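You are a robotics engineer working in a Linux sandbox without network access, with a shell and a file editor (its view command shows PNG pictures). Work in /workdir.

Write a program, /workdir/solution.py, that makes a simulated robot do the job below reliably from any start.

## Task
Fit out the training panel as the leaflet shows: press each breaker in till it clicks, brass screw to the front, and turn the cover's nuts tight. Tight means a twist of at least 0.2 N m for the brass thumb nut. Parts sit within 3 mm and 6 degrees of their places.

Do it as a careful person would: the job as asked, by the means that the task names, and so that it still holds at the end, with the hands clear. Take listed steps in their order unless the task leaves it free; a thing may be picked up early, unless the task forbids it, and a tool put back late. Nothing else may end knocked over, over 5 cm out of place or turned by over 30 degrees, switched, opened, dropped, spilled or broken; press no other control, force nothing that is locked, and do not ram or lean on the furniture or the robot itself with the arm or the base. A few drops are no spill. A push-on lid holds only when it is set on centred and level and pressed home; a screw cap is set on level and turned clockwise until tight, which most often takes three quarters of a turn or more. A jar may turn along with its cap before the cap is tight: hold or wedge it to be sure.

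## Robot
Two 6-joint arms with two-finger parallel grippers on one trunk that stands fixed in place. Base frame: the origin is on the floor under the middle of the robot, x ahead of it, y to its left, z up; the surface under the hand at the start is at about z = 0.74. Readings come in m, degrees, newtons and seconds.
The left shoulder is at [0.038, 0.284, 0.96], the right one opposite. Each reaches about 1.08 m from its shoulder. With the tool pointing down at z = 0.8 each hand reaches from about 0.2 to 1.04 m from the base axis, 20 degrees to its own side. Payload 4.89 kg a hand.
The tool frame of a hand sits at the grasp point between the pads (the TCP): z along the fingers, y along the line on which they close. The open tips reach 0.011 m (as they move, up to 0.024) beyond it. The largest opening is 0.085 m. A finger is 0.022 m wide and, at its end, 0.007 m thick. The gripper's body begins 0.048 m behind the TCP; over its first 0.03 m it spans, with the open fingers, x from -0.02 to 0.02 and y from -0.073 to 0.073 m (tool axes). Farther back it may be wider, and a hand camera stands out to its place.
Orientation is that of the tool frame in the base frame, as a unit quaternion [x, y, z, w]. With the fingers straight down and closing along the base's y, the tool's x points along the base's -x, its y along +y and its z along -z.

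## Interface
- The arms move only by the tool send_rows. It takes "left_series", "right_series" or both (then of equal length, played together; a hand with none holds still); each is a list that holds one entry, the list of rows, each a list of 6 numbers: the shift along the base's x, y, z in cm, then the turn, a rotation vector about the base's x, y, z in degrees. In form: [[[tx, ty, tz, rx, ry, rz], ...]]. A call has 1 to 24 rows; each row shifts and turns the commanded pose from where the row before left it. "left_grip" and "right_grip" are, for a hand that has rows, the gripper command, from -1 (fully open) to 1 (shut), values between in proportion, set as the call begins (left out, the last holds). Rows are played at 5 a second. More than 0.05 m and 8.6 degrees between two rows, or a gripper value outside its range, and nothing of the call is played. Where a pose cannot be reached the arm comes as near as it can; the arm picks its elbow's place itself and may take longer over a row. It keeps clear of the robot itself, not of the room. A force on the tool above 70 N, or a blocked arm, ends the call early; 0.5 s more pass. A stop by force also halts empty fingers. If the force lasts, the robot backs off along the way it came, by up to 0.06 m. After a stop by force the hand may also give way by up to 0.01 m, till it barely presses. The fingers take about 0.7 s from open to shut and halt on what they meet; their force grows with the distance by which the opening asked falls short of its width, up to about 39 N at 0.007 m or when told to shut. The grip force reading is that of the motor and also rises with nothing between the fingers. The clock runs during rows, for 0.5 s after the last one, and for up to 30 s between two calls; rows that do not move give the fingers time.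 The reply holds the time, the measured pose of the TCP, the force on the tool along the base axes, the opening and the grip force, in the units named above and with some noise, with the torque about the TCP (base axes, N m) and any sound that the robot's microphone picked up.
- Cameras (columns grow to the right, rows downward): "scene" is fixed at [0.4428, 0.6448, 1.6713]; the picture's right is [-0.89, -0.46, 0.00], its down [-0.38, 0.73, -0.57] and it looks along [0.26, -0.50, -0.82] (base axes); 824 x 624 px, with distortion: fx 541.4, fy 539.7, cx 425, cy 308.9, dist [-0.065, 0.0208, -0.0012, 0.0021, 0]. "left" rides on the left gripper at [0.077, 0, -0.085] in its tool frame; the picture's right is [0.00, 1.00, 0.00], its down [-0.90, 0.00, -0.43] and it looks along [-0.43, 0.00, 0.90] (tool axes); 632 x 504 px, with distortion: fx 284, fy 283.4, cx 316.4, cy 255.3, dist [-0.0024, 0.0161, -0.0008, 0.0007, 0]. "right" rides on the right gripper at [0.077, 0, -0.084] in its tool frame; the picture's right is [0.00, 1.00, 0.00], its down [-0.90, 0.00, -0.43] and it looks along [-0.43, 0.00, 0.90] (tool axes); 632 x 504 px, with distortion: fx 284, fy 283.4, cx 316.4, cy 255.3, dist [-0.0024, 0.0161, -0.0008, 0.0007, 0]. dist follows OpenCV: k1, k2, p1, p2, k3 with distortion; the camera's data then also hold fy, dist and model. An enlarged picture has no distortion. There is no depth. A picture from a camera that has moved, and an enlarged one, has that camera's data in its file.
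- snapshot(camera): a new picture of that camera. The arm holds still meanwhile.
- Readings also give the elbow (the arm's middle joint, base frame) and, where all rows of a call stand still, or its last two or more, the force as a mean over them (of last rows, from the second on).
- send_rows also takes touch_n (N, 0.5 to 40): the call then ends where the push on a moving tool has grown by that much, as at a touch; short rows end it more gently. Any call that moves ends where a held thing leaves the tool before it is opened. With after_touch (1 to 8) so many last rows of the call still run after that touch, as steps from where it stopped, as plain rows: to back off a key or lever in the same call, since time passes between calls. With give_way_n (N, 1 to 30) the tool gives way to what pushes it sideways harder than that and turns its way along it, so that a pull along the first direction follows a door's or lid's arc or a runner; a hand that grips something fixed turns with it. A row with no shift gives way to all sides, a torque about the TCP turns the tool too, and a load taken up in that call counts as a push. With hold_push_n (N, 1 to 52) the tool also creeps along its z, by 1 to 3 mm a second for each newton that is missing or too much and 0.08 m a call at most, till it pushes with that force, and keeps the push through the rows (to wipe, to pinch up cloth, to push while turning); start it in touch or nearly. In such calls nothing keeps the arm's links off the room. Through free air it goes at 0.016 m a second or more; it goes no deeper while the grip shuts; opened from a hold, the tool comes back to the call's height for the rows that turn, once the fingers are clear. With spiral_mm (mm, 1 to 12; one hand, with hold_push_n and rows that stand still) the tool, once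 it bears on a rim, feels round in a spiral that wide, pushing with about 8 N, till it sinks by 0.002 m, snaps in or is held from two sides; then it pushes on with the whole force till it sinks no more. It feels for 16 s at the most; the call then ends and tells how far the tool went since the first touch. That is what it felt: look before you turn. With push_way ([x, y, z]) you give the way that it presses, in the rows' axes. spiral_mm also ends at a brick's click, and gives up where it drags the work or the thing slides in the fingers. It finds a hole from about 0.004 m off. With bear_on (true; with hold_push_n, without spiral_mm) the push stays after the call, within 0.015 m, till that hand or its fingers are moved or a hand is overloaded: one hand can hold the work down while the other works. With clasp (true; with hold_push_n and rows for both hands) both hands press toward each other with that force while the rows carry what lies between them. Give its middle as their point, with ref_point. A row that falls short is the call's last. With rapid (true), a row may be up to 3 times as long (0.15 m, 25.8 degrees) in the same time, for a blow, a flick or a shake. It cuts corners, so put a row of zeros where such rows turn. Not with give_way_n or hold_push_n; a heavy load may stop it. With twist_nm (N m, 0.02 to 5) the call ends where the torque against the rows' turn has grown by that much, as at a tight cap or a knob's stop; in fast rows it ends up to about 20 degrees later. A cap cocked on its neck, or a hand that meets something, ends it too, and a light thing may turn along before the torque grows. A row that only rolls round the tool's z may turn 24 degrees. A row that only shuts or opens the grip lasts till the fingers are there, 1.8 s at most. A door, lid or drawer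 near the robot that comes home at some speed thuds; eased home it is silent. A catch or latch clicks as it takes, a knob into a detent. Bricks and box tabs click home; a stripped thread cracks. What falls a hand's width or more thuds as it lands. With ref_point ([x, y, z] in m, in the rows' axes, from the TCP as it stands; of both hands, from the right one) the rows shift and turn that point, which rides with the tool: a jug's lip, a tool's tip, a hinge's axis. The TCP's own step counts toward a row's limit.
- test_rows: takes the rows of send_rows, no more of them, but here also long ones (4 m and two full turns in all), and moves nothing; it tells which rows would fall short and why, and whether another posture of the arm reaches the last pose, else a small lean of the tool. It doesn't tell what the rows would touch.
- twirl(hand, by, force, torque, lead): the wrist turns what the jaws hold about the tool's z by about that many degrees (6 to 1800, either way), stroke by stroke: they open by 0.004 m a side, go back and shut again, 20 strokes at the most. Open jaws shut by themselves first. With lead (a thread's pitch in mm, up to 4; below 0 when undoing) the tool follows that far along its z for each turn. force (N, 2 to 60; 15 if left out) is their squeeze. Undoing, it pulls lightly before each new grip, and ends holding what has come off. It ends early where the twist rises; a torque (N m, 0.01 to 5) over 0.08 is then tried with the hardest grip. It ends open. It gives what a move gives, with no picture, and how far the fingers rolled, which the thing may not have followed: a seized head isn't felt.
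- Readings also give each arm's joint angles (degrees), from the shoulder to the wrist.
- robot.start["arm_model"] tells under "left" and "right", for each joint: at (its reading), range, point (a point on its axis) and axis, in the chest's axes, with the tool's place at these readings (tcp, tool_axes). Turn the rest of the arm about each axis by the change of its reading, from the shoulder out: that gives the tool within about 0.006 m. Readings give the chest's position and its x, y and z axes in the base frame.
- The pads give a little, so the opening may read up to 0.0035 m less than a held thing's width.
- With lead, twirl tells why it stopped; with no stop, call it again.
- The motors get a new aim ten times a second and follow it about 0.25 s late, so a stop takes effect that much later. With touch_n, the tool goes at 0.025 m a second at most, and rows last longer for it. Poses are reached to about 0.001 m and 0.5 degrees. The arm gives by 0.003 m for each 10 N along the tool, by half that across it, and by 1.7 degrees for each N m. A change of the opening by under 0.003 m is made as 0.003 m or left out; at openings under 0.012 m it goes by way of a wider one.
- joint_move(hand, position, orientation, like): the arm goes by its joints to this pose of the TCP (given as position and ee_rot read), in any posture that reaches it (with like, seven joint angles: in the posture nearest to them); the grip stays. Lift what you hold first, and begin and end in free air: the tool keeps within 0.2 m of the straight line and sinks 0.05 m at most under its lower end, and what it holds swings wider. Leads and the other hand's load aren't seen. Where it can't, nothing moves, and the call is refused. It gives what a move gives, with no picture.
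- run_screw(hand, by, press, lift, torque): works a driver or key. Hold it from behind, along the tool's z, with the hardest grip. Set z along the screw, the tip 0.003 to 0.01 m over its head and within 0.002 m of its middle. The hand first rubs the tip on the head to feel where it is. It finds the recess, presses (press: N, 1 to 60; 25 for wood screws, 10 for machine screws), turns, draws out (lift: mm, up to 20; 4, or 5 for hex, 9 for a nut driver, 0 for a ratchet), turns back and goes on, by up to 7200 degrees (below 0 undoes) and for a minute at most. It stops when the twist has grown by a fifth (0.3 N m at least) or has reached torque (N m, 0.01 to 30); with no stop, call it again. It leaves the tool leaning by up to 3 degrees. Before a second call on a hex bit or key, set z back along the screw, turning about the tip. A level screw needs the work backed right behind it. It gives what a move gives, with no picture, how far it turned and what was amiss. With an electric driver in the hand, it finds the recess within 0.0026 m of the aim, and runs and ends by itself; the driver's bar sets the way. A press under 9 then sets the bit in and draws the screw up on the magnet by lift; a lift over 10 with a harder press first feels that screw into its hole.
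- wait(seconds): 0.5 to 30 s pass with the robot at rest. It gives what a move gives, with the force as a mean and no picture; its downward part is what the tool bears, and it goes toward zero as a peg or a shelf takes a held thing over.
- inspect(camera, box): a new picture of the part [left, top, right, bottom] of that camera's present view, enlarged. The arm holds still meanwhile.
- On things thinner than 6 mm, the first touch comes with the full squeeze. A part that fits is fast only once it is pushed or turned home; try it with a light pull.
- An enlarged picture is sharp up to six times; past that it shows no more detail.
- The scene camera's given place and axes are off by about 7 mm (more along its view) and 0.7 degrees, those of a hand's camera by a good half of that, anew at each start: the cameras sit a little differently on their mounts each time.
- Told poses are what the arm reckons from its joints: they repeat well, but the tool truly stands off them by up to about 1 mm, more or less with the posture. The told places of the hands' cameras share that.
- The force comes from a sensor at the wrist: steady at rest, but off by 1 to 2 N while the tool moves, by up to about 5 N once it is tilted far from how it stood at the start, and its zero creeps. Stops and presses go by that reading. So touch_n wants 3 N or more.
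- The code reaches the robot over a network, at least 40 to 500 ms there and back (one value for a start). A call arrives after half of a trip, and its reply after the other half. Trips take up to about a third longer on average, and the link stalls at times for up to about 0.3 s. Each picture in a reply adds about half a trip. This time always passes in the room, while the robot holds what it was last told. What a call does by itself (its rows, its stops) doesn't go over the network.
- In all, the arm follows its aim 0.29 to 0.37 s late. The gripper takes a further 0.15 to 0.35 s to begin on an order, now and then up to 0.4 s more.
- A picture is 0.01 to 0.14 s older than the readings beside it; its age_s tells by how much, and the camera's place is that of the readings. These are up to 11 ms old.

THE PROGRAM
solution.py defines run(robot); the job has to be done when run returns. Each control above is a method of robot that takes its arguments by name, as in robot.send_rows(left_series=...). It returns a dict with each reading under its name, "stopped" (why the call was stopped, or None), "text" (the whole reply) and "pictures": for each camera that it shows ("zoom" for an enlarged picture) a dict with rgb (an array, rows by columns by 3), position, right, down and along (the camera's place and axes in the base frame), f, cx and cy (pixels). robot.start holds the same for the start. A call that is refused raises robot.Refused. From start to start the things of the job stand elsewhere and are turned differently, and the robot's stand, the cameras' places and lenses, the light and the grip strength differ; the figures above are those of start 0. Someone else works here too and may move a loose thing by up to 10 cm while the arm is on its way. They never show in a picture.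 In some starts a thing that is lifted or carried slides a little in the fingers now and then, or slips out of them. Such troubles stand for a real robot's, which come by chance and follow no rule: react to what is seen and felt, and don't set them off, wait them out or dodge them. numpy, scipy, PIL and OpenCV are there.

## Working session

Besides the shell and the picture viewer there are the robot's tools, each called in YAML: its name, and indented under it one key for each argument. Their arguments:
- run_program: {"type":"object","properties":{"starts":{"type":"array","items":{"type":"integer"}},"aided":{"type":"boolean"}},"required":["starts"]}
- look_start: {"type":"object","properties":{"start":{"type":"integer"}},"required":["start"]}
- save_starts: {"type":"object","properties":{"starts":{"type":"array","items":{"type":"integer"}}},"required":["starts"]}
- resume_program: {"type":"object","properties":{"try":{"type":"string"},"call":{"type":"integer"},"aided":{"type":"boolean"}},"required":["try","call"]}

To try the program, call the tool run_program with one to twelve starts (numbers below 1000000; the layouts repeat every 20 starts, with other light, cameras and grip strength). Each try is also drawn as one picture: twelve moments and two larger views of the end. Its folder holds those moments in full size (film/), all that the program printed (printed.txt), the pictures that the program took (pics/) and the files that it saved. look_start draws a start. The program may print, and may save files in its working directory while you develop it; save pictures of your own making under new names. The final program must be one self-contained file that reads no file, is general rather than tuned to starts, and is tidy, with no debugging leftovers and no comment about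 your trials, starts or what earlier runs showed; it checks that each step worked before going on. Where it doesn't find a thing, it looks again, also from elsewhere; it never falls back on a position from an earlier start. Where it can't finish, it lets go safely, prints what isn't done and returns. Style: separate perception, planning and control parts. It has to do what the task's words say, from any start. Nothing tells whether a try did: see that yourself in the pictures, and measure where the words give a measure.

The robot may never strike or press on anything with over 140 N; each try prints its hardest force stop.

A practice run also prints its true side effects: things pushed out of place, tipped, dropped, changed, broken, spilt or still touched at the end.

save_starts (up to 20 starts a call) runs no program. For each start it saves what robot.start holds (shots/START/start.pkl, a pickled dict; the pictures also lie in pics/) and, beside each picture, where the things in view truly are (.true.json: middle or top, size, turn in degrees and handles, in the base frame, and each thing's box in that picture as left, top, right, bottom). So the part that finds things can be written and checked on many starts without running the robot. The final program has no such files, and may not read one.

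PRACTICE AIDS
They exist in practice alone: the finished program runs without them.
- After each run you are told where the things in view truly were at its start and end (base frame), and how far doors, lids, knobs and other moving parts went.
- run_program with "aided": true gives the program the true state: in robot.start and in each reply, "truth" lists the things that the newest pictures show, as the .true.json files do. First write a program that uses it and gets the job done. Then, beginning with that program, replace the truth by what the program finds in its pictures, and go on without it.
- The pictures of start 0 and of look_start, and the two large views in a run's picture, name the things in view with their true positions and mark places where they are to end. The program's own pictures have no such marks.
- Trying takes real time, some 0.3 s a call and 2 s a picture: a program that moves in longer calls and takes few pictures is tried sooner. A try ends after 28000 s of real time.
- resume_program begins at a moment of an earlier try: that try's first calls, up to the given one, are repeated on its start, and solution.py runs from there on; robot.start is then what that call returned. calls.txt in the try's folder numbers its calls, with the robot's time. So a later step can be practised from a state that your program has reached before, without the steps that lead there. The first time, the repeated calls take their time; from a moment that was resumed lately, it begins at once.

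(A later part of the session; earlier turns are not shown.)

```bash
cd /workdir; cat src/e_planning.py
```

```text
# =============================================================================
# Planning
# =============================================================================

OPEN = 85               # mm between the pads
CRUISE = 0.10           # m over the table for the lowest point of a travelling hand and its load
HOVER = 0.085           # m that the hand stands back from a grasp to look at it
STEEPEST_LEAN = 63      # degrees from straight down


class Kinematics:
    """One arm's joints, from the model that the robot gives."""

    JOINTS = [0, 1, 3, 4, 5, 6]
    COMFORT = np.array([[-150, -85, 14, -55, 30, -168], [150, 100, 155, 260, 150, 168]])

    def __init__(self, model, chest):
        self.home = np.array(model["at"])[self.JOINTS]
        self.points = carry(chest, np.array(model["point"])[self.JOINTS])
        self.axes = unit(np.array(model["axis"])[self.JOINTS] @ chest[:3, :3].T)
        self.tool = chest @ frame_from_axes(model["tool_axes"], model["tcp"])

    def forward(self, joints):
        """The tool's pose, and a point and the direction of each joint's axis."""
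        rotation, shift, points, axes = np.eye(3), np.zeros(3), [], []
        for point, axis, change in zip(self.points, self.axes, joints - self.home):
            points.append(rotation @ point + shift)
            axes.append(rotation @ axis)
            rotation = rotation @ turn(axis, change)
            shift = points[-1] - rotation @ point
        return frame(rotation, shift) @ self.tool, np.array(points), np.array(axes)

    def solve(self, goal, seed=None, slack=0):
        """Joint angles for a tool pose, or None if it is not within comfortable reach."""
        joints = np.array(self.home if seed is None else seed)
        for _ in range(25):
            tool, points, axes = self.forward(joints)
            error = np.r_[goal[:3, 3] - tool[:3, 3], np.cross(tool[:3, 2], goal[:3, 2])]
            if np.abs(error).max() < 1e-4:
                roll = np.degrees(turn_vector(goal[:3, :3] @ tool[:3, :3].T) @ axes[5])
                joints[5] = (joints[5] + roll + 180) % 360 - 180
                inside = (joints > self.COMFORT[0] - slack) & (joints < self.COMFORT[1] + slack)
                return joints if inside.all() else None
            swing = axes - np.outer(axes @ tool[:3, 2], tool[:3, 2])
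            jacobian = np.c_[np.cross(axes, tool[:3, 3] - points), swing][:5]
            change = np.degrees(np.linalg.solve(jacobian @ jacobian.T + 1e-5 * np.eye(5), jacobian @ error))
            joints[:5] += change * min(1, 20 / np.abs(change).max())
        return None

    def link_points(self, joints):
        """Points along the forearm and wrist."""
        tool, points, _ = self.forward(joints)
        chain = np.r_[points[2:5], [carry(tool, (0, 0, -0.242)), carry(tool, (0, 0, -0.18))]]
        return np.linspace(chain[:-1], chain[1:], 6).reshape(-1, 3)

    def path(self, start, goal):
        """Poses and joints along a straight line, turning as the joints do; None if out of reach."""
        first, last = self.solve(start, slack=10), self.solve(goal, slack=5)
        if first is None or last is None:
            return None
        turns = [self.forward(joints)[0] for joints in np.linspace(first, last, 9)]
        swing = 8 * max(gap(a, b)[1] for a, b in zip(turns, turns[1:]))
        count = int(max(gap(start, goal)[0] / 0.04, swing / 7.5)) + 1
        path, joints = [], first
        for share in np.arange(1, count + 1) / count:
            pose = self.forward(first + share * (last - first))[0]
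            pose[:3, 3] = start[:3, 3] + share * (goal[:3, 3] - start[:3, 3])
            joints = self.solve(pose, joints, slack=12)
            if joints is None:
                return None
            path.append((pose, joints))
        return path


def hand_things(tool, opening, load=None):
    """The hand at a tool pose, and the load (a Thing placed in the tool frame) that it holds."""
    carried = [] if load is None else [Thing(load.part, tool @ load.pose)]
    return [Thing(hand(round(opening)), tool)] + carried


def backed_off(tool, distance):
    return shifted(tool, -distance * tool[:3, 2])


def raised(pose, height):
    return shifted(pose, height * EZ)


def aimed_at(point, distance, yaw, lean=0.0):
    """The tool pose that puts a point into the middle of the camera's view past the fingers."""
    rotation = pointing_down(yaw, lean)
    return frame(rotation, point - rotation @ (np.array([0.077, 0, -0.085]) + distance * unit(EZ - 0.1 * EX)))


# `hold` is the tool's pose in the part's frame, `opening` that of the fingers on their way to it.
# A `fitting` grasp can put the part home.
Grasp = namedtuple("Grasp", "grip hold opening fitting")


def symmetries(part):
    return [frame(turn(EZ, yaw)) for yaw in range(0, 360, max(part.yaws[1], 30))]


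def grasps(part, play=15):
    """The ways to hold a part in which the pads overlap it by 4 mm at least."""
    for grip, angle, side in itertools.product(part.grips, range(-150, 151, 15), SIDES):
        approach = turn(grip.axis, angle) @ grip.way
        sideways = approach - (approach @ grip.way) * grip.way
        tips = grip.point - 11 * np.linalg.norm(sideways) * grip.way + grip.sink * sideways
        across = np.cross(side * grip.axis, approach)
        pad = tips - 4 * approach + (grip.width / 2 - 1.5) * grip.axis + np.outer(np.arange(-10, 11), across)
        if part.shape.distances(MM * pad).min() < 0:
            hold = frame(np.c_[across, side * grip.axis, approach], MM * (tips - fingertip(grip.width) * approach))
            for symmetry in symmetries(part)[:max(1, len(symmetries(part)) // 2)]:
                yield Grasp(grip, symmetry @ hold, min(grip.width + play, OPEN), grip is part.grips[0] and angle == 0)


def lean_of(tool):
    return 180 - tilt_of(tool)


def swing(load):
    """How far the end of a load would sink if it turned between the pads."""
    return 0.3 * np.abs(carry(load.pose, load.shape.corners)[:, 0]).max() if load else 0


def can_hold(thing, grasp):
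    """Whether this grasp keeps hand and camera off the surface that the thing rests on."""
    tool, floor = thing.pose @ grasp.hold, thing.bottom + MM
    return (lean_of(tool) <= STEEPEST_LEAN and Thing(hand(grasp.grip.width), tool).bottom > floor
            and Thing(CAMERA_HOUSING, tool).bottom > floor + 0.018)


# Carry `thing` with this arm and grasp to `target`: its `seat` on the panel, or else a place on the table.
Move = namedtuple("Move", "side thing grasp target seat")


class Scene:
    """What is known to be where."""

    def __init__(self):
        self.table = self.panel = self.leaflet = None
        self.loose, self.filled = [], []
        self.doubted = []       # sightings that a close look did not bear out

    @property
    def height(self):
        return self.table.height if self.table else TABLE_HEIGHT

    def things(self, without=None):
        return [thing for thing in (self.panel, self.leaflet, *self.loose) if thing and thing is not without]

    def fill(self, seat):
        self.filled.append(seat)
        self.panel = Thing(fitted_panel(self.filled), self.panel.pose)

    def pose_of(self, seat):
        return self.panel.pose @ frame(place=seat.place)

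    def is_at_seat(self, thing, seat):
        """Whether a thing stands in or just on its seat, the right way round."""
        local = inverse(self.pose_of(seat)) @ thing.pose
        aligned = min(gap(local, symmetry)[1] for symmetry in symmetries(thing.part)) < (20 if seat.part is NUT else 5)
        return aligned and np.linalg.norm(local[:2, 3]) < 3 * MM and local[2, 3] < (10 if seat.part is NUT else 4) * MM

    def open_table(self, lift):
        """The table beside the known things, as a region to search."""
        def allows(points):
            taken = np.any([thing.encloses(points, 5 * MM) for thing in self.things()], axis=0)
            return self.table.carries(points) & ~taken

        return Region(self.height + lift, allows)

    def around(self, thing, radius):
        """The places near a thing, on the table or on other things, as regions to search."""
        def allows(points):
            near = np.linalg.norm((points - thing.middle)[:, :2], axis=1) < radius
            for other in self.things(thing):
                near[near] = other.shape.distances(carry(inverse(other.pose), points[near])).min(1) > 3 * MM
            return near

        tops = [carry(other.pose, other.shape.corners)[:, 2].max() for other in self.things(thing)
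                if other is not self.leaflet and other.encloses(np.r_[thing.middle[:2], other.middle[2]], 0.04)]
        return [Region(level, allows) for level in np.arange(self.height + 5 * MM, max(tops, default=0), 0.014)
                ] or [Region(self.height + 5 * MM, allows)]


class Planner:
    """Chooses routes and moves that keep clear of everything in the scene."""

    def __init__(self, scene, kinematics):
        self.scene, self.kinematics = scene, kinematics

    def room(self, side, tool, joints, opening, load=None, enough=0.02, without=None):
        """Least distance between the scene and the arm, hand, camera and load."""
        others = self.scene.things(without)
        links = self.kinematics[side].link_points(joints)
        housing = Thing(CAMERA_HOUSING, tool)
        enough = min(enough, links[:, 2].min() - 0.08 - self.scene.height, housing.bottom - 0.015 - self.scene.height,
                     *(other.distance_to(links, 0.07 + enough) - 0.07 for other in others))
        for thing in hand_things(tool, opening, load) + [housing]:
            enough = thing.clearance(others, enough)
        return enough

    def is_free(self, side, tool, opening, load=None):
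        joints = self.kinematics[side].solve(tool)
        return joints is not None and self.room(side, tool, joints, opening, load) >= 0.02

    def route(self, side, start, goal, opening, load):
        """Tool poses that lead up from the start, across, and down to the goal; None if there is no way."""
        kinematics = self.kinematics[side]
        ends = [(pose, kinematics.solve(pose, slack=10)) for pose in (start, goal)]
        if any(joints is None for _, joints in ends):
            return None
        needed = min(0.015, *(self.room(side, pose, joints, opening, load) - 2 * MM for pose, joints in ends))
        lows = [min(thing.bottom for thing in hand_things(pose, opening, load)) - swing(load) for pose in (start, goal)]
        close = gap(start, goal)[0] < 0.03 and gap(start, goal)[1] < 15
        for extra, detour in itertools.product((0, 0.04, 0.09, 0.15), (0, 0.12, 0.24)):
            rises = [extra + (0 if close else max(0, self.scene.height + CRUISE - low)) for low in lows]
            corners = [start, raised(start, rises[0]), raised(goal, rises[1]), goal]
            if detour:
                corners[2:2] = [shifted(pose, -detour * EX) for pose in corners[1:3]]
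            legs = [kinematics.path(a, b) for a, b in zip(corners, corners[1:]) if not np.allclose(a, b)]
            if all(legs) and all(self.room(side, *step, opening, load) >= needed for leg in legs for step in leg):
                return [pose for leg in legs for pose, _ in leg + leg[-1:]]
        return None

    def _rate(self, side, tools, opening, without=None):
        """How good a row of poses is for an arm: 0 if any is out of reach or too tight."""
        least, strain, joints = 8 * MM, 0, None
        for tool in tools:
            joints = self.kinematics[side].solve(tool, joints)
            if joints is None:
                return 0
            least = self.room(side, tool, joints, opening, enough=least, without=without)
            strain = max(strain, abs(joints[5]) / 120 + 3 * ramp(joints[2], 45, 10) + abs(joints[4] - 90) / 40)
            if least < 1.5 * MM:
                return 0
        return 10 + least / MM - strain

    def rate_pick(self, side, thing, grasp):
        tool = thing.pose @ grasp.hold
        if not can_hold(thing, grasp):
            return 0
        tools = [backed_off(tool, d) for d in (0, 0.015, 0.035, 0.06, HOVER)]
        tools += [raised(tool, d) for d in (0.02, 0.05, CRUISE)]
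        return self._rate(side, tools, grasp.opening, thing)

    def rate_place(self, side, thing, grasp, target):
        tool = target @ grasp.hold
        tools = [raised(tool, d) for d in (0, 0.04, CRUISE)] + [backed_off(tool, HOVER)]
        return self._rate(side, tools, grasp.opening, thing)

    def direct_moves(self, thing, seat):
        """Rated moves that take a thing straight to its seat."""
        for side, grasp in itertools.product(self.kinematics, grasps(thing.part)):
            picking = grasp.fitting and self.rate_pick(side, thing, grasp)
            for symmetry in symmetries(thing.part)[::1 + 2 * (thing.part is NUT)] if picking else ():
                target = self.scene.pose_of(seat) @ symmetry
                placing = self.rate_place(side, thing, grasp, target)
                if placing:
                    yield picking + placing, Move(side, thing, grasp, symmetry, seat)

    def free_spots(self, thing, near):
        """A few bare places on the table, the nearest to a point first."""
        table = self.scene.table
        spots = np.array(list(itertools.product(np.arange(0.34, 0.9, 0.02), np.arange(-0.54, 0.55, 0.02),
                                                [table.height])))
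        radius = thing.shape.radius + 0.01
        spots = spots[table.room_at(spots) > radius]
        for other in self.scene.things(thing):
            spots = spots[~other.encloses(spots + 0.01 * EZ, radius + 0.01)]
        for _ in range(8):
            if len(spots):
                spot = spots[np.argmin(np.linalg.norm(spots - near, axis=1) - np.minimum(table.room_at(spots), 0.1))]
                spots = spots[np.linalg.norm(spots - spot, axis=1) > 0.09]
                yield spot

    def picks(self, thing, rest, play=15):
        """The arms and grasps that can take a thing and set it down resting like this, the best first."""
        rated = []
        for grasp, side in itertools.product(grasps(thing.part, play), self.kinematics):
            rating = can_hold(Thing(thing.part, frame(rest)), grasp) and self.rate_pick(side, thing, grasp)
            if rating:
                lean = max(lean_of(thing.pose @ grasp.hold), lean_of(frame(rest) @ grasp.hold))
                rated.append((rating - grasp.grip.width / 20 - lean / 10, side, grasp))
        return [pick[1:] for pick in sorted(rated, key=lambda pick: -pick[0])]

    def relay(self, thing, near, rest, is_useful):
        """A move that sets a thing down, resting like this, on a bare and useful place near a point."""
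        spots = list(self.free_spots(thing, near))
        lift = np.ptp(thing.shape.corners @ rest[2]) / 2
        rotations = [turn(EZ, yaw) @ rest for yaw in range(0, 360, 30)]
        picks = self.picks(thing, rest) or self.picks(thing, rest, play=7)
        for spot, (side, grasp) in itertools.product(spots, picks[:8]):
            targets = [frame(rotation, spot + lift * EZ - rotation @ thing.shape.middle) for rotation in rotations]
            rated = [(self.rate_place(side, thing, grasp, target), target) for target in targets]
            for placing, target in sorted(rated, key=lambda pair: -pair[0])[:3]:
                if placing and is_useful(Thing(thing.part, target)):
                    return Move(side, thing, grasp, target, None)
        return None

    def relays(self, pairs):
        """Moves after which a thing can go to its seat, or else be stood up, or else has more room."""
        for rest in (UPRIGHT, *ON_SIDE, *ON_END):
            for thing, seat in pairs:
                def is_useful(moved):
                    return any(self.direct_moves(moved, seat) if rest is UPRIGHT else self.picks(moved, UPRIGHT))

                if any(np.allclose(rest, possible) for possible in thing.part.rests):
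                    yield self.relay(thing, (thing.middle + self.scene.pose_of(seat)[:3, 3]) / 2, rest, is_useful)
        for (thing, _), other in itertools.product(pairs, self.scene.loose):
            if other is not thing and thing.clearance([other], 0.03) < 0.03:
                rest = max(other.part.rests, key=lambda rest: rest[2] @ other.pose[2, :3])
                yield self.relay(other, other.middle, rest, lambda moved: thing.clearance([moved], 0.06) >= 0.06)

    def next_move(self, seats):
        """The best move toward filling one of these seats, or None."""
        pairs = [(thing, seat) for seat in seats for thing in self.scene.loose if thing.part is seat.part]
        pairs = [pair for pair in pairs if self.scene.is_at_seat(*pair)] or pairs
        for seat in seats:
            rated = [move for thing, goal in pairs if goal is seat for move in self.direct_moves(thing, seat)]
            if rated:
                return max(rated, key=lambda move: move[0])[1]
        return next(filter(None, self.relays(pairs)), None)
```

```bash
cd /workdir; head -270 src/f_control.py
```

```text
# =============================================================================
# Control
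# =============================================================================

WIDE_BOX = (316, 150, 188)      # column, row and half width of the part of a picture that is enlarged
PICK_BOX = (316, 200, 170)
WORK_BOX = (316, 255, 215)
LOW_HOVER = 0.023               # m over its seat, where a part is lined up
TIGHT = 0.3                     # N m
SEEN = 0.35                     # least merit of a sighting that is believed from afar or half hidden
CLEARLY_SEEN = 0.5              # and from nearby


class Mishap(Exception):
    """A step did not go as planned; looking again and trying again may help."""


class Arm:
    """One arm with its gripper and camera."""

    def __init__(self, robot, readings, side):
        self.robot, self.readings, self.side = robot, readings, side
        self.camera = Camera()
        self.load = None
        self.width = None
        self.let_go = None
        self.sounds = []

    def read(self, name):
        return np.array(self.readings[f"{self.side}_{name}"])

    @property
    def pose(self):
        return frame(Rotation.from_quat(self.read("ee_rot")).as_matrix(), self.read("position"))

    @property
    def opening(self):
        return float(self.read("opening")) / MM

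    @property
    def held(self):
        """The load, placed in the base frame."""
        return Thing(self.load.part, self.pose @ self.load.pose)

    def call(self, control, **arguments):
        """Calls one of the robot's moving controls and gives its reply."""
        try:
            reply = getattr(self.robot, control)(**arguments)
        except self.robot.Refused as refusal:
            raise Mishap(f"the robot refused a move: {refusal}") from refusal
        self.readings.update(reply)
        self.sounds.append(str(reply.get("heard", "")))
        if self.load and self.opening < max(self.width - 5, 3):
            name, self.width = self.load.part.name, self.opening
            if self.opening < 3 or "left the tool" in (reply["stopped"] or ""):
                self.unload()
            raise Mishap(f"the {name} slipped from the grip")
        return reply

    def unload(self):
        """Notes where the load is as it leaves the fingers."""
        if self.load:
            self.load, self.let_go = None, self.held

    def send(self, rows, opening=None, **options):
        options[f"{self.side}_series"] = [np.array(rows, float).tolist()]
        if opening is not None:
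            options[f"{self.side}_grip"] = float(1 - 2 * opening / OPEN)
        return self.call("send_rows", **options)["stopped"]

    def follow(self, poses, opening=None, **options):
        """Moves through tool poses; gives the reason if it was stopped on the way."""
        poses = [self.pose, *poses]
        rows = [np.r_[(b - a)[:3, 3] * 100, np.degrees(turn_vector(b[:3, :3] @ a[:3, :3].T))]
                for a, b in zip(poses, poses[1:])]
        for first in range(0, len(rows), 24):
            stopped = self.send(rows[first:first + 24], opening, **options)
            if stopped:
                return stopped
        return None

    def glide(self, goal, step, **options):
        """Moves on a straight line in steps of this length."""
        start = self.pose
        distance, angle = gap(start, goal)
        change = np.r_[(goal - start)[:3, 3], turn_vector(goal[:3, :3] @ start[:3, :3].T)]
        count = int(max(distance / step, angle / 4)) + 1
        shares = np.r_[np.arange(1, count + 1) / count, 1]
        return self.follow(nudge(np.outer(shares, change), start[:3, 3]) @ start, **options)

    def feel_way(self, goal):
        """Moves through a gap, stopping at a touch; tells whether it got there."""
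        return any(not self.glide(goal, 5 * MM, touch_n=7) for _ in range(2)) or gap(self.pose, goal)[0] < 2.5 * MM

    def reach(self, goal):
        if not self.feel_way(goal):
            raise Mishap(f"the {self.side} hand met something on its way")

    def settle(self, goal):
        """Takes up what a move has left over, unless it is within the joints' play."""
        distance, angle = gap(self.pose, goal)
        if distance > 0.7 * MM or angle > 0.4:
            self.glide(goal, 5 * MM)

    def set_opening(self, opening):
        self.send([np.zeros(6)], opening)

    def release(self, opening):
        self.unload()
        self.set_opening(opening)

    def look(self, part=WIDE_BOX):
        column, row, half = part
        corners = [column - half, row - 0.797 * half, column + half, row + 0.797 * half]
        picture = self.robot.inspect(camera=self.side, box=[max(0, round(c)) for c in corners])["pictures"]["zoom"]
        return View(picture, self.camera, hand_things(self.pose, self.opening))


class Worker:
    """The steps of the job, each checked by sight, touch or sound."""

    def __init__(self, robot):
        readings = dict(robot.start)
        chest = frame_from_axes(readings["chest axes"], readings["chest position"])
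        self.arms = {side: Arm(robot, readings, side) for side in ("left", "right")}
        self.scene = Scene()
        self.planner = Planner(self.scene, {side: Kinematics(readings["arm_model"][side], chest)
                                            for side in self.arms})

    # ---- getting about ----

    def travel(self, arm, goal, opening=None):
        """Moves through free air, the other arm out of the way."""
        for other in self.arms.values():
            if other is not arm:
                self.park(other)
        self._drive(arm, goal, opening)

    def _drive(self, arm, goal, opening):
        for _ in range(3):
            route = self.planner.route(arm.side, arm.pose, goal, max(arm.opening, opening or 0), arm.load)
            if route is None:
                raise Mishap(f"the {arm.side} arm has no clear way")
            stopped = arm.follow(route or [goal], opening)
            if stopped:
                arm.send([np.zeros(6)] * 3)
            elif gap(arm.pose, goal)[0] < 3 * MM and gap(arm.pose, goal)[1] < 1.5:
                return
        raise Mishap(f"the {arm.side} arm did not get where it should")

    def park(self, arm):
        place = (0.42, 0.52 if arm.side == "left" else -0.52, self.scene.height + 0.32)
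        if np.linalg.norm(arm.pose[:3, 3] - place) > 0.02:
            self._drive(arm, frame(pointing_down(0), place), None)

    def look_from(self, arm, tool):
        """A picture from this pose, or None if the arm cannot stand there."""
        if not self.planner.is_free(arm.side, tool, OPEN):
            return None
        self.travel(arm, tool, OPEN)
        return arm.look()

    # ---- getting to know the scene ----

    def survey(self, shift=np.zeros(3)):
        """Pictures of the whole table from above."""
        views = []
        for side, (outer, inner) in (("right", (-0.36, -0.09)), ("left", (0.38, 0.11))):
            arm = self.arms[side]
            places = [(0.53, outer), (0.78, outer), (0.78, inner), (0.53, inner)]
            tools = [frame(pointing_down(0), np.r_[place, self.scene.height + 0.35] + shift) for place in places]
            taken = list(filter(None, (self.look_from(arm, tool) for tool in tools)))
            if arm.camera.table_colour is None:
                arm.camera.balance(taken)
            views += taken
        return views

    def look_closely(self, point, count):
        """So many pictures of a place from nearby."""
        arm = self.arms["left" if point[1] > 0 else "right"]
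        stands = ((0, 8), (80, 15), (-80, 15), (0, 35), (40, 35), (-40, 35))
        views = (self.look_from(arm, aimed_at(point, 0.28, yaw, lean)) for yaw, lean in stands)
        return list(itertools.islice(filter(None, views), count))

    def find_fixtures(self, views):
        """Finds the table, the panel and the leaflet."""
        scene = self.scene
        scene.table = scene.table or Table(views, scene.height)
        panel = scene.panel
        if panel:
            found = locate(panel.shape, panel.pose, best_views(views, panel.middle), spread([2, 2, 0.5], [0.03, 0.03, 0.5]))
        if not panel or found.merit < SEEN:
            found = detect(fitted_panel(scene.filled), 1, views, [Region(scene.height, scene.table.carries)], [])
            if found and found[0][1] > SEEN:
                scene.panel = found[0][0]
            elif not panel:
                raise Mishap("the panel is not to be seen")
        if scene.leaflet is None:
            ahead = aimed_at(np.array([0.95, scene.panel.middle[1], scene.height + 0.13]), 0.56, 0, 48)
            views = list(filter(None, [self.look_from(self.arms["left"], ahead)])) + views
            beside = Region(scene.height + 4 * MM, lambda points: ~scene.panel.encloses(points, 5 * MM))
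            found = detect(LEAFLET, 1, views, [beside], [scene.panel])
            if not found or found[0][1] < SEEN:
                raise Mishap("the leaflet is not to be seen")
            scene.leaflet = found[0][0]

    def calibrate_cameras(self):
        """Looks at the panel from several sides with each hand."""
        panel, views = self.scene.panel, []
        stands = ((0.32, 0, 30), (0.3, 70, 25), (0.24, 120, 0), (0.33, 0, 0), (0.24, -120, 0), (0.3, -70, 25))
        for side in ("left", "right"):
            arm, base = self.arms[side], self.planner.kinematics[side].points[0]
            toward = unit((panel.middle - base) * (1, 1, 0))
            heading = np.degrees(np.arctan2(toward[1], toward[0]))
            for distance, yaw, lean in stands:
                tools = (aimed_at(panel.pose[:3, 3] + 0.015 * EZ - short * toward, distance, heading + yaw, lean)
                         for short in (0, 0.05, 0.1, 0.15))
                views += itertools.islice(filter(None, (self.look_from(arm, tool) for tool in tools)), 1)
        panel.pose, misfit, used = calibrate(panel, views)
        if misfit > 2.5 or used < 0.7 * len(views):
            raise Mishap("the pictures of the panel do not agree")

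    def read_leaflet(self):
        leaflet = self.scene.leaflet
        for side, distance, lean in (("left", 0.4, 35), ("right", 0.4, 35), ("left", 0.46, 50), ("right", 0.36, 45)):
            view = self.look_from(self.arms[side], aimed_at(leaflet.middle, distance, yaw_of(leaflet.pose) + 90, lean))
            found = view and locate(leaflet.shape, leaflet.pose, [view], spread(10, 2))
            if found and found.merit > SEEN:
                leaflet.pose = found.pose
                order = read_order(view, leaflet)
                if order:
                    return order
        self.scene.leaflet = None
        raise Mishap("the leaflet cannot be read")

    def find_loose(self, views):
        """Finds all the parts that are not yet on the panel, with special care for any that were let go."""
        scene = self.scene
        strays = [arm.let_go for arm in self.arms.values() if arm.let_go]
        for stray in strays:
            views = views + self.look_closely(np.r_[stray.middle[:2], scene.height + 0.02], 2)
        scene.loose = []
        for part, count in sorted(STOCK, key=lambda stock: any(stray.part is stock[0] for stray in strays)):
            count -= sum(seat.part is part for seat in scene.filled)
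            regions = [scene.open_table(0.015 if part is COVER else 0.006)]
            regions += [region for stray in strays if stray.part is part for region in scene.around(stray, 0.1)]
            found = detect(part, count, views, regions, scene.things(), scene.doubted) if count else []
            scene.loose += [thing for thing, worth in found if worth > SEEN]

    def measure(self, thing, view):
        """Measures a loose thing and its neighbours in a picture from nearby."""
        scene, others = self.scene, self.scene.things(thing)
        found = measure_loose(thing, [view], spread(4, 3), others)
        options = [(Thing(thing.part, found.pose), found.merit * min(1, found.share / 0.3))]
        if options[0][1] < CLEARLY_SEEN + 0.15:
            options += detect(thing.part, 1, [view], scene.around(thing, 0.11), others)
        best, worth = max(options, key=lambda option: option[1])
        if worth < CLEARLY_SEEN:
            scene.doubted.append(thing)
            raise Mishap(f"the {thing.part.name} is not where it was")
        thing.pose = best.pose
        for other in scene.loose:
            if other is not thing and np.linalg.norm(other.middle - thing.middle) < 0.11:
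                found = measure_loose(other, [view], spread(3, 2), scene.things(other))
                if found.merit > CLEARLY_SEEN + 0.1 and found.share > 0.5:
                    other.pose = found.pose

    # ---- handling ----

    @staticmethod
```

```bash
cd /workdir; tail -n +271 src/f_control.py; cat w/debug.py w/drops.py w/build.sh
```

```text
    def close_on(arm, thing, grasp):
        """Brings the fingers round a thing and shuts them. Where they have little room, they feel to either side."""
        tool = thing.pose @ grasp.hold
        for aside in (0, 2.5, -2.5) if grasp.opening < grasp.grip.width + 8 else (0,):
            goal = shifted(tool, aside * MM * tool[:3, 1])
            arm.reach(backed_off(goal, 0.02))
            arm.settle(backed_off(goal, 0.02))
            if arm.feel_way(goal):
                arm.set_opening(0)
                if abs(arm.opening - grasp.grip.width + 0.5) < 3.5:
                    return
                break
        raise Mishap(f"the fingers did not close on the {thing.part.name}")

    def take(self, arm, move):
        """Takes hold of the thing; gives False if a close look calls for another plan."""
        thing, grasp = move.thing, move.grasp
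        hover = backed_off(thing.pose @ grasp.hold, HOVER)
        self.travel(arm, hover, grasp.opening)
        self.measure(thing, arm.look(PICK_BOX))
        tool = thing.pose @ grasp.hold
        distance, angle = gap(backed_off(tool, HOVER), hover)
        if distance > 0.025 or angle > 15 or not self.planner.rate_pick(arm.side, thing, grasp):
            return False
        arm.glide(backed_off(tool, HOVER - 0.015), 0.01)
        try:
            self.close_on(arm, thing, grasp)
        except Mishap:
            arm.set_opening(grasp.opening)
            arm.glide(backed_off(tool, HOVER), 0.01)
            arm.let_go = thing
            raise
        arm.load, arm.width, arm.let_go = Thing(thing.part, inverse(grasp.hold)), arm.opening, None
        self.scene.loose.remove(thing)
        return True

    def check_load(self, arm, view):
        """Measures how the part sits in the fingers."""
        found = measure_held(arm.held, arm.pose, view, self.scene.things())
        if found.support < 0.6:
            raise Mishap(f"the {arm.load.part.name} is not seen in the fingers")
        arm.load.pose = inverse(arm.pose) @ found.pose

    def check_panel(self, view, doubt, others=()):
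        """Measures the panel afresh, if the picture shows enough of it."""
        panel = self.scene.panel
        found = locate(panel.shape, panel.pose, [view], spread([doubt, doubt, 0.7], [0.03, 0.03, doubt / 4]), others)
        if found.merit > SEEN:
            panel.pose = found.pose
        elif found.share > 0.25:
            raise Mishap("the panel is not where it was")

    def set_down(self, arm, target, opening):
        """Stands the load on the table and lets go; if the way there fails, on whatever is beneath it."""
        try:
            self.travel(arm, raised(target @ inverse(arm.load.pose), 0.06))
            self.check_load(arm, arm.look(WORK_BOX))
            tool = target @ inverse(arm.load.pose)
            arm.glide(raised(tool, 0.04), 0.01)
            arm.reach(raised(tool, 0.012))
        finally:
            if arm.load:
                arm.glide(raised(arm.pose, self.scene.height - arm.held.bottom - 0.012), 2 * MM, touch_n=5)
                arm.release(opening)
                self.scene.loose.append(arm.let_go)
                arm.glide(backed_off(arm.pose, HOVER), 0.01)

    def seated_tool(self, arm, move):
        """The tool's pose when the load sits in its seat."""
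        return self.scene.pose_of(move.seat) @ move.target @ inverse(arm.load.pose)

    def line_up(self, arm, move, doubt):
        """Measures part and panel in one picture, and gives the tool's pose at the seat."""
        view = arm.look(WORK_BOX)
        self.check_load(arm, view)
        self.check_panel(view, doubt, hand_things(arm.pose, arm.opening, arm.load)[1:])
        return self.seated_tool(arm, move)

    def lower_into_seat(self, arm, move):
        """Brings the load down into its seat, or for a nut onto the thread."""
        high = CRUISE + swing(arm.load) - move.seat.place[2]
        engaged = (9.5 if move.seat.part is NUT else 3) * MM
        self.travel(arm, raised(self.seated_tool(arm, move), high))
        tool = self.line_up(arm, move, 2)
        arm.settle(raised(tool, high))
        arm.reach(raised(tool, LOW_HOVER))
        for attempt in range(4):
            tool = self.line_up(arm, move, 0.7)
            arm.settle(raised(tool, LOW_HOVER))
            for touch in (6, 10):
                arm.glide(raised(tool, -6 * MM), 2 * MM, touch_n=touch)
                if (arm.pose - tool)[2, 3] < engaged:
                    return
            if attempt:
                arm.send([np.zeros(6)] * 3, hold_push_n=8, spiral_mm=3)
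                if (arm.pose - tool)[2, 3] < engaged:
                    return
            arm.glide(raised(tool, LOW_HOVER), 5 * MM)
        raise Mishap(f"the {move.seat.part.name} does not go into its place")

    def press_home(self, arm, move):
        """Presses a breaker till it clicks. One that is home already stays silent, and yields no further."""
        for force in (26, 40):
            arm.glide(raised(arm.pose, -(0.7 * force + 6) * MM), 1.6 * MM, touch_n=force)
            if any("snap" in sound or "click" in sound for sound in arm.sounds):
                return
        if (arm.pose - self.seated_tool(arm, move))[2, 3] > 1.5 * MM:
            raise Mishap("the breaker does not click")

    def square_up(self, arm, move):
        """Takes a nut anew, on its thread, if it has slid in the fingers."""
        square = inverse(move.grasp.hold)
        square[1, 3] = arm.load.pose[1, 3]
        distance, angle = gap(square, arm.load.pose)
        if distance > 3 * MM or angle > 4:
            tool = frame((self.scene.pose_of(move.seat) @ move.target)[:3, :3], arm.held.pose[:3, 3]) @ inverse(square)
            arm.release(move.grasp.opening)
            arm.reach(tool)

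    def screw_home(self, arm, move):
        """Turns the nut until it resists with the torque asked for."""
        self.square_up(arm, move)
        arm.unload()
        for _ in range(7):
            stopped = arm.call("twirl", hand=arm.side, by=1800, lead=1.0, torque=TIGHT)["stopped"]
            if stopped and "torque asked" in stopped:
                return
        raise Mishap("the nut does not come tight")

    def is_seated(self, move, view):
        """Whether a picture shows the part in its seat."""
        part, scene = move.seat.part, self.scene
        self.check_panel(view, 1, [Thing(part, scene.pose_of(move.seat) @ move.target)])
        wanted = Thing(part, scene.pose_of(move.seat) @ move.target)
        found = locate(part.shape, wanted.pose, [view], spread(1.5, 1), [scene.panel], margin=0.07)
        distance = np.linalg.norm(carry(found.pose, part.shape.middle) - wanted.middle)
        return found.merit > SEEN and distance < 2.8 * MM and tilt_of(found.pose) < 5

    def check_seated(self, arm, move):
        """Looks at the part in its seat, from elsewhere too if need be, and counts the seat as filled."""
        if not self.is_seated(move, arm.look(WIDE_BOX if move.seat.part is COVER else PICK_BOX)):
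            views = self.look_closely(carry(self.scene.pose_of(move.seat), move.seat.part.shape.middle), 2)
            if not views or not all(self.is_seated(move, view) for view in views):
                raise Mishap(f"the {move.seat.part.name} does not sit in its place")
        self.scene.fill(move.seat)
        arm.let_go = None

    def fit_in(self, arm, move, at_seat):
        """Puts the load home on the panel, lets go and checks it."""
        arm.sounds.clear()
        try:
            if not at_seat:
                self.lower_into_seat(arm, move)
            if move.seat.part.how == "press":
                self.press_home(arm, move)
            elif move.seat.part.how == "screw":
                self.screw_home(arm, move)
            else:
                arm.glide(raised(arm.pose, -0.012), 1.6 * MM, touch_n=10)
            arm.unload()
        finally:
            if not arm.load:
                arm.set_opening(move.grasp.grip.width + 12)
            arm.glide(raised(arm.pose, HOVER), 0.01)
        self.check_seated(arm, move)

    def carry_out(self, move):
        arm, origin = self.arms[move.side], move.thing
        if not self.take(arm, move):
            return
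        at_seat = move.seat and self.scene.is_at_seat(origin, move.seat)
        try:
            if not at_seat:
                arm.glide(raised(arm.pose, max(self.scene.height + CRUISE - origin.bottom, 0.03)), 0.015)
            if move.seat:
                self.fit_in(arm, move, at_seat)
            else:
                self.set_down(arm, move.target, move.grasp.opening)
        except Mishap:
            if arm.load:
                self.set_down(arm, origin.pose, move.grasp.opening)
            raise


class Job:
    """Works through the leaflet, looking again whenever a step goes wrong."""

    MOST_MISHAPS = 14
    SURVEY_SHIFTS = MM * np.array([(0, 0, 0), (-40, 50, 0), (40, -50, 20), (0, 0, 70)])

    def __init__(self, robot):
        self.worker = Worker(robot)
        self.scene = self.worker.scene
        self.steps = None

    def open_seats(self):
        """The empty seats of each step that is not finished."""
        steps = ([seat for seat in step if all(seat is not done for done in self.scene.filled)] for step in self.steps)
        return [step for step in steps if step]

    def look_around(self, shift):
        worker = self.worker
        views = worker.survey(shift)
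        worker.find_fixtures(views)
        if self.steps is None:
            worker.calibrate_cameras()
            self.scene.table = Table(views, self.scene.panel.pose[2, 3])
            self.steps = job_steps(worker.read_leaflet())
        worker.find_loose(views)

    def next_move(self, seats):
        """Plans a move; where none is found, measures the parts from nearby and plans once more."""
        worker = self.worker
        move = worker.planner.next_move(seats)
        if move is None:
            for thing in self.scene.loose:
                if any(thing.part is seat.part for seat in seats):
                    for view in worker.look_closely(thing.middle, 1):
                        worker.measure(thing, view)
            move = worker.planner.next_move(seats)
        return move

    def work(self):
        idle = 0
        while self.open_seats():
            seats, filled = self.open_seats()[0], len(self.scene.filled)
            move = self.next_move(seats)
            if move is None or idle > 8:
                raise Mishap(f"no way is seen to bring the {seats[0].part.name}")
            self.worker.carry_out(move)
            idle = 0 if len(self.scene.filled) > filled else idle + 1

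    def run(self):
        for attempt in range(self.MOST_MISHAPS):
            try:
                self.look_around(self.SURVEY_SHIFTS[attempt % len(self.SURVEY_SHIFTS)])
                self.work()
                break
            except Mishap as mishap:
                print(f"Looking again: {mishap}.")
        for arm in self.worker.arms.values():
            with contextlib.suppress(Mishap):
                self.worker.park(arm)
        missing = [seat.part.name for step in self.open_seats() for seat in step] if self.steps else ["everything"]
        print("Not done: " + ", ".join(missing) if missing else "The panel is fitted out.")


def run(robot):
    Job(robot).run()


# ---------------- development logging ----------------
import pickle as _pk, time as _tm, traceback as _tb
np.set_printoptions(suppress=True, precision=1, linewidth=200)
_LOG = open('log.txt', 'w'); _W = []; _VIEWS = []; _N = [0]
def _log(*a):
    clock = _W[0].arms['left'].readings['clock'] if _W else 0
    print(f'{_N[0]:4d} {clock:6.1f}', *a, file=_LOG, flush=True)
def _pan(p):
    P = _W[0].scene.panel
    return carry(inverse(P.pose), p) * 1000 if P else p * 1000
def _wrap(owner, name, after):
    f = owner[name] if isinstance(owner, dict) else getattr(owner, name)
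    def g(*a, **k):
        r = f(*a, **k); after(r, *a, **k); return r
    if isinstance(owner, dict): owner[name] = g
    else: setattr(owner, name, g)
_wrap(Worker, '__init__', lambda r, s, robot: _W.append(s))
_call = Arm.call
def _dcall(s, control, **k):
    _N[0] += 1
    try: return _call(s, control, **k)
    finally:
        o = s.readings; rows = k.get(s.side + '_series', [[]])[0]
        opt = {a: (round(b, 2) if isinstance(b, float) else b) for a, b in k.items() if 'series' not in a}
        _log('   ', s.side[0], control[:5], len(rows), opt, 'at', _pan(s.pose[:3, 3]), 'F', s.read('contact_force'), 'w', round(s.opening, 1), s.sounds[-1:] if s.sounds and s.sounds[-1] else '', (o['stopped'] or '')[:150],
             [l for l in o['text'].split('\n') if l.startswith(('fingers', 'strokes'))] if control == 'twirl' else '')
Arm.call = _dcall
def _looked(v, s, *a):
    _N[0] += 1; v.number = len(_VIEWS); _VIEWS.append(0)
    _pk.dump(dict(picture=dict(rgb=cv2.imencode('.png', v.rgb)[1], right=v.told[:3, 0], down=v.told[:3, 1], along=v.told[:3, 2], position=v.told[:3, 3], f=v.focal, cx=v.centre[0], cy=v.centre[1]), side=s.side, tool=s.pose, opening=s.opening,
                  mount=s.camera.mount, colour=s.camera.table_colour, load=s.load and (s.load.part.name, s.load.pose), filled=[(q.part.name, q.place) for q in _W[0].scene.filled],
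                  things=[(t.part.name, t.pose) for t in _W[0].scene.things()]), open(f'v{v.number}.pkl', 'wb'))
    _log('  view', v.number)
_wrap(Arm, 'look', _looked)
_locate = locate; _quiet = [0]
def locate(shape, pose, views, doubt, others=(), axes=UPRIGHT, margin=0.02):
    r = _locate(shape, pose, views, doubt, others, axes, margin)
    if not _quiet[0]:
        name = ([p.name for p in (LEAFLET, *[p for p, _ in STOCK]) if p.shape is shape] + ['panel'])[0]
        _log('  locate', name, f'merit {r.merit:.2f} share {r.share:.2f} moved', axes.T @ (carry(r.pose, shape.middle) - carry(pose, shape.middle)) * 1000, np.degrees(axes.T @ turn_vector(r.pose[:3, :3] @ pose[:3, :3].T)))
    return r
def _hush(name, after):
    f = globals()[name]
    def g(*a):
        _quiet[0] += 1; t = _tm.process_time()
        try: r = f(*a)
        finally: _quiet[0] -= 1
        after(r, _tm.process_time() - t, *a); return r
    globals()[name] = g
_hush('detect', lambda r, t, part, *a: _log('detect', part.name, f'{t:.1f}s', [(round(float(w), 2), (q.middle * 1000).round().tolist(), round(yaw_of(q.pose)), round(tilt_of(q.pose))) for q, w in r]))
_hush('calibrate', lambda r, t, *a: _log('calibrate', r[0][:3, 3] * 1000, round(yaw_of(r[0]), 2), r[1:], [np.r_[q.camera.mount[:3, 3] * 1000, np.degrees(turn_vector(q.camera.mount[:3, :3]))] for q in _W[0].arms.values()]))
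_hush('measure_held', lambda r, t, th, tool, *a: _log('  held', th.part.name, f'support {r.support:.2f} share {r.share:.2f} moved', tool[:3, :3].T @ (carry(r.pose, th.shape.middle) - th.middle) * 1000, np.degrees(tool[:3, :3].T @ turn_vector(r.pose[:3, :3] @ th.pose[:3, :3].T))))
_wrap(Planner, 'next_move', lambda m, *a: _log('MOVE', m and (m.side, m.thing.part.name, m.thing.middle * 1000, 'tilt', round(tilt_of(m.thing.pose)), 'grip', m.grasp.grip.width, 'lean', round(180 - tilt_of(m.thing.pose @ m.grasp.hold)), 'seat' if m.seat else 'relay', np.array(m.seat.place) * 1000 if m.seat else m.target[:3, 3] * 1000)))
_wrap(Mishap, '__init__', lambda r, s, *a: _log('MISHAP', a))
_wrap(Scene, 'fill', lambda r, s, seat: _log('FILLED', seat.part.name))
Job.MOST_MISHAPS = 5


# ---------------- development: deliberate drops ----------------
Job.MOST_MISHAPS = 24
_steps = job_steps
def job_steps(order):
    s = _steps(order); s[2] = s[2][:1]; s[3] = s[3][:1]; return s
_rng = [None]; _dropped = {}
_take = Worker.take
def _dtake(s, arm, move):
    ok = _take(s, arm, move)
    _rng[0] = _rng[0] or np.random.default_rng(int(abs(s.scene.panel.pose[0, 3]) * 1e7))
    r = _rng[0]; key = move.seat and move.seat.place
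    if ok and move.seat and key not in _dropped:
        _dropped[key] = 1
        cover = move.thing.part is COVER
        arm.glide(raised(arm.pose, 0.075 if move.thing.part.how == 'press' else r.uniform(0.045, 0.06)), 0.015)
        a = r.uniform(-1, 1, 2) * (3 if cover else 25); p = arm.pose
        arm.glide(p @ frame(turn(EX, a[0]) @ turn(EY, a[1] / 3)), 0.01)
        _log('DROP', move.thing.part.name, a)
        arm.release(move.grasp.opening)
        raise Mishap('dropped on purpose')
    return ok
Worker.take = _dtake
#!/bin/bash
cd /workdir
cat src/*.py > solution.py
for f in "$@"; do cat w/$f.py >> solution.py; done
python3 -m pyflakes solution.py 2>/dev/null; python3 -c "import ast;ast.parse(open('solution.py').read())"; wc -l solution.py
```

```bash
cd /workdir; cat w/dev.py w/ed.py; grep -n -B25 -m1 "no clear way" runs/012_start20/log.txt | cut -c1-260
```

```text
import sys,glob,pickle,time,os
sys.path.insert(0,'/workdir/w')
from mont import mont
for _f in sorted(glob.glob('/workdir/src/*.py')): exec(compile(open(_f).read(),_f,'exec'))
np.set_printoptions(suppress=True,precision=3,linewidth=170)
S8=[0,1,4,5,6,10,13,14,15,16]
NAMES={'training panel':PANEL,'panel leaflet':LEAFLET,'neutral bar':NEUTRAL_BAR,'ground bar':GROUND_BAR,'panel cover':COVER,'main breaker':MAIN,'twenty amp breaker':BREAKERS[0],'fifteen amp breaker':BREAKERS[1],'ground fault breaker':BREAKERS[2],'brass thumb nut':NUT}
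def load8(s):
    L,tr,st=pickle.load(open(f'/workdir/runs/008_start{s}/log.pkl','rb'))
    cams={'left':Camera(),'right':Camera()}; V={}
    for tag,d,o in L:
        k,side=tag.split('_'); v=View(o['pictures']['zoom'],cams[side]); v.side=side; V.setdefault(k,[]).append(v)
    for side,c in cams.items(): c.balance([v for v in V['survey'] if v.side==side])
    return V,cams,[t for t in tr if t['name'] in NAMES],st
def overlay(v,things,sc=1.5,flip=True):
    im=cv2.resize(v.rgb[...,::-1],None,fx=sc,fy=sc,interpolation=cv2.INTER_CUBIC)
    for t in things:
        P,D=t.shape.edges(carry(inverse(t.pose),v.eye))
        ok=v.shows(carry(t.pose,P)); P,D=P[ok],D[ok]
        a=(v.project(carry(t.pose,P-D*0.6))+0.5)*sc-0.5; b=(v.project(carry(t.pose,P+D*0.6))+0.5)*sc-0.5
        for p,q in zip(a,b): cv2.line(im,tuple((p*16).astype(int).tolist()),tuple((q*16).astype(int).tolist()),(255,0,255),1,cv2.LINE_AA,4)
    return im[::-1,::-1].copy() if flip else im
PARTS={p.name:p for p in NAMES.values()}
def loadv(run,n):
    d=pickle.load(open(f'/workdir/runs/{run}/v{n}.pkl','rb')); p=dict(d['picture']); p['rgb']=cv2.imdecode(p['rgb'],1)
    c=Camera(); c.mount=d['mount']; c.table_colour=d['colour']
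    v=View(p,c,hand_things(d['tool'],d['opening'])); v.d=d; v.side=d['side']; v.tool=d['tool']
    v.seats=[Seat(PARTS[n],pl) for n,pl in d['filled']]
    v.things=[Thing(fitted_panel(v.seats) if n=='panel' else PARTS[n],q) for n,q in d['things']]
    v.load=d['load'] and Thing(PARTS[d['load'][0]],d['tool']@d['load'][1])
    return v
def raw(v,sc=1): return cv2.resize(v.rgb[::-1,::-1,::-1],None,fx=sc,fy=sc,interpolation=cv2.INTER_CUBIC)
def sub(f,a,b,n=1):
    f={'a':'src/a_geometry.py','b':'src/b_shape.py','c':'src/c_models.py','d':'src/d_perception.py','e':'src/e_planning.py','f':'src/f_control.py'}.get(f,f)
    f=f if f.startswith('/') else '/workdir/'+f
    s=open(f).read(); assert s.count(a)>=1,(f,a); assert n==0 or s.count(a)==n,(f,a,s.count(a)); open(f,'w').write(s.replace(a,b))
def between(f,a,b,new):
    f={'a':'src/a_geometry.py','b':'src/b_shape.py','c':'src/c_models.py','d':'src/d_perception.py','e':'src/e_planning.py','f':'src/f_control.py'}.get(f,f)
    f=f if f.startswith('/') else '/workdir/'+f
    s=open(f).read(); assert s.count(a)==1,(f,a,s.count(a)); i=s.index(a); j=s.index(b,i+1) if b else len(s); open(f,'w').write(s[:i]+new+s[j:])
197- 143  365.3     l send_ 16 {'touch_n': 6} at [ 82.1 -59.6  47.1] F [1.1 0.3 1.4] w 10.1  stopped in row 15 (left hand): the force on the tool changed by as much as was asked; the commanded pose now lies on the row's line, as far along as t 
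198- 144  367.2     l send_ 9 {'touch_n': 10} at [ 82.2 -59.6  47.1] F [1.3 0.4 1.4] w 10.1  stopped in row 6 (left hand): the force on the tool changed by as much as was asked; the commanded pose now lies on the row's line, as far along as th 
199- 145  368.6     l send_ 1 {'left_grip': 0.48} at [ 82.2 -58.4  47.2] F [0.5 0.8 0.2] w 22.1   
200- 146  371.4     l send_ 10 {} at [ 82.  -58.4 131.3] F [ 0.4  0.3 -0.8] w 22.1   
201- 147  371.4   view 50
202- 147  371.4   locate panel merit 0.90 share 0.40 moved [-0.9  0.2 -0.1] [0. 0. 0.]
203- 147  371.4   locate ground bar merit 0.94 share 0.94 moved [ 0.1  0.1 -1. ] [-0.   0.9  0.4]
204- 147  371.4 FILLED ground bar
205- 147  371.4 MOVE ('right', 'main breaker', array([ 848.6, -149.7,  781.3]), 'tilt', 0, 'grip', 42, 'lean', 0, 'seat', array([-126. ,    0. ,    9.5]))
206- 148  376.4     l send_ 17 {} at [-41.1 533.4 318.3] F [ 0.1  0.7 -0.2] w 22.1   
207- 149  380.5     r send_ 16 {'right_grip': -0.34} at [-114.7 -257.3  159.9] F [-0.2 -0.7 -0.5] w 57.1   
208- 150  380.5   view 51
209- 150  380.5   locate main breaker merit 0.80 share 1.00 moved [1.  0.4 0.9] [ 0.  -0.3 -0. ]
210- 150  380.5   locate red breaker merit 0.81 share 0.85 moved [-0.3  1.2  2.1] [ 0.7  0.7 -0.8]
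211- 150  380.5   locate blue breaker merit 0.91 share 0.64 moved [1.1 0.9 0.2] [-1.3  0.4  0.1]
212- 151  382.7     r send_ 3 {} at [-113.7 -258.8  147.6] F [-0.3 -0.3  0. ] w 57.1   
213- 152  385.9     r send_ 12 {'touch_n': 7} at [-112.8 -258.3   96.6] F [-0.2 -0.5  0.3] w 57.1   
214- 153  387.1     r send_ 2 {} at [-114.  -258.    96.9] F [ 0.  -1.2 -0.3] w 57.1   
215- 154  388.9     r send_ 5 {'touch_n': 7} at [-112.5 -258.3   77.1] F [ 0.  -0.7 -0.3] w 57.1   
216- 155  391.2     r send_ 1 {'right_grip': 1.0} at [-112.6 -258.4   77.3] F [-0.2 -1.5 -0.4] w 42.0   
217- 156  393.2     r send_ 6 {} at [-112.7 -258.1  152.2] F [ 0.2 -0.8 -3.3] w 42.0   
218- 157  395.2     r send_ 7 {} at [-113.  -257.7  151.7] F [ 0.5 -0.8 -2.3] w 42.0   
219- 157  395.2 DROP main breaker [21.2 16.6]
220- 158  396.6     r send_ 1 {'right_grip': -0.34} at [-113.2 -257.5  151.4] F [ 0.  -0.5  0.2] w 57.6   
221- 158  396.6 MISHAP ('dropped on purpose',)
222: 158  396.6 MISHAP ('the right arm has no clear way',)
```

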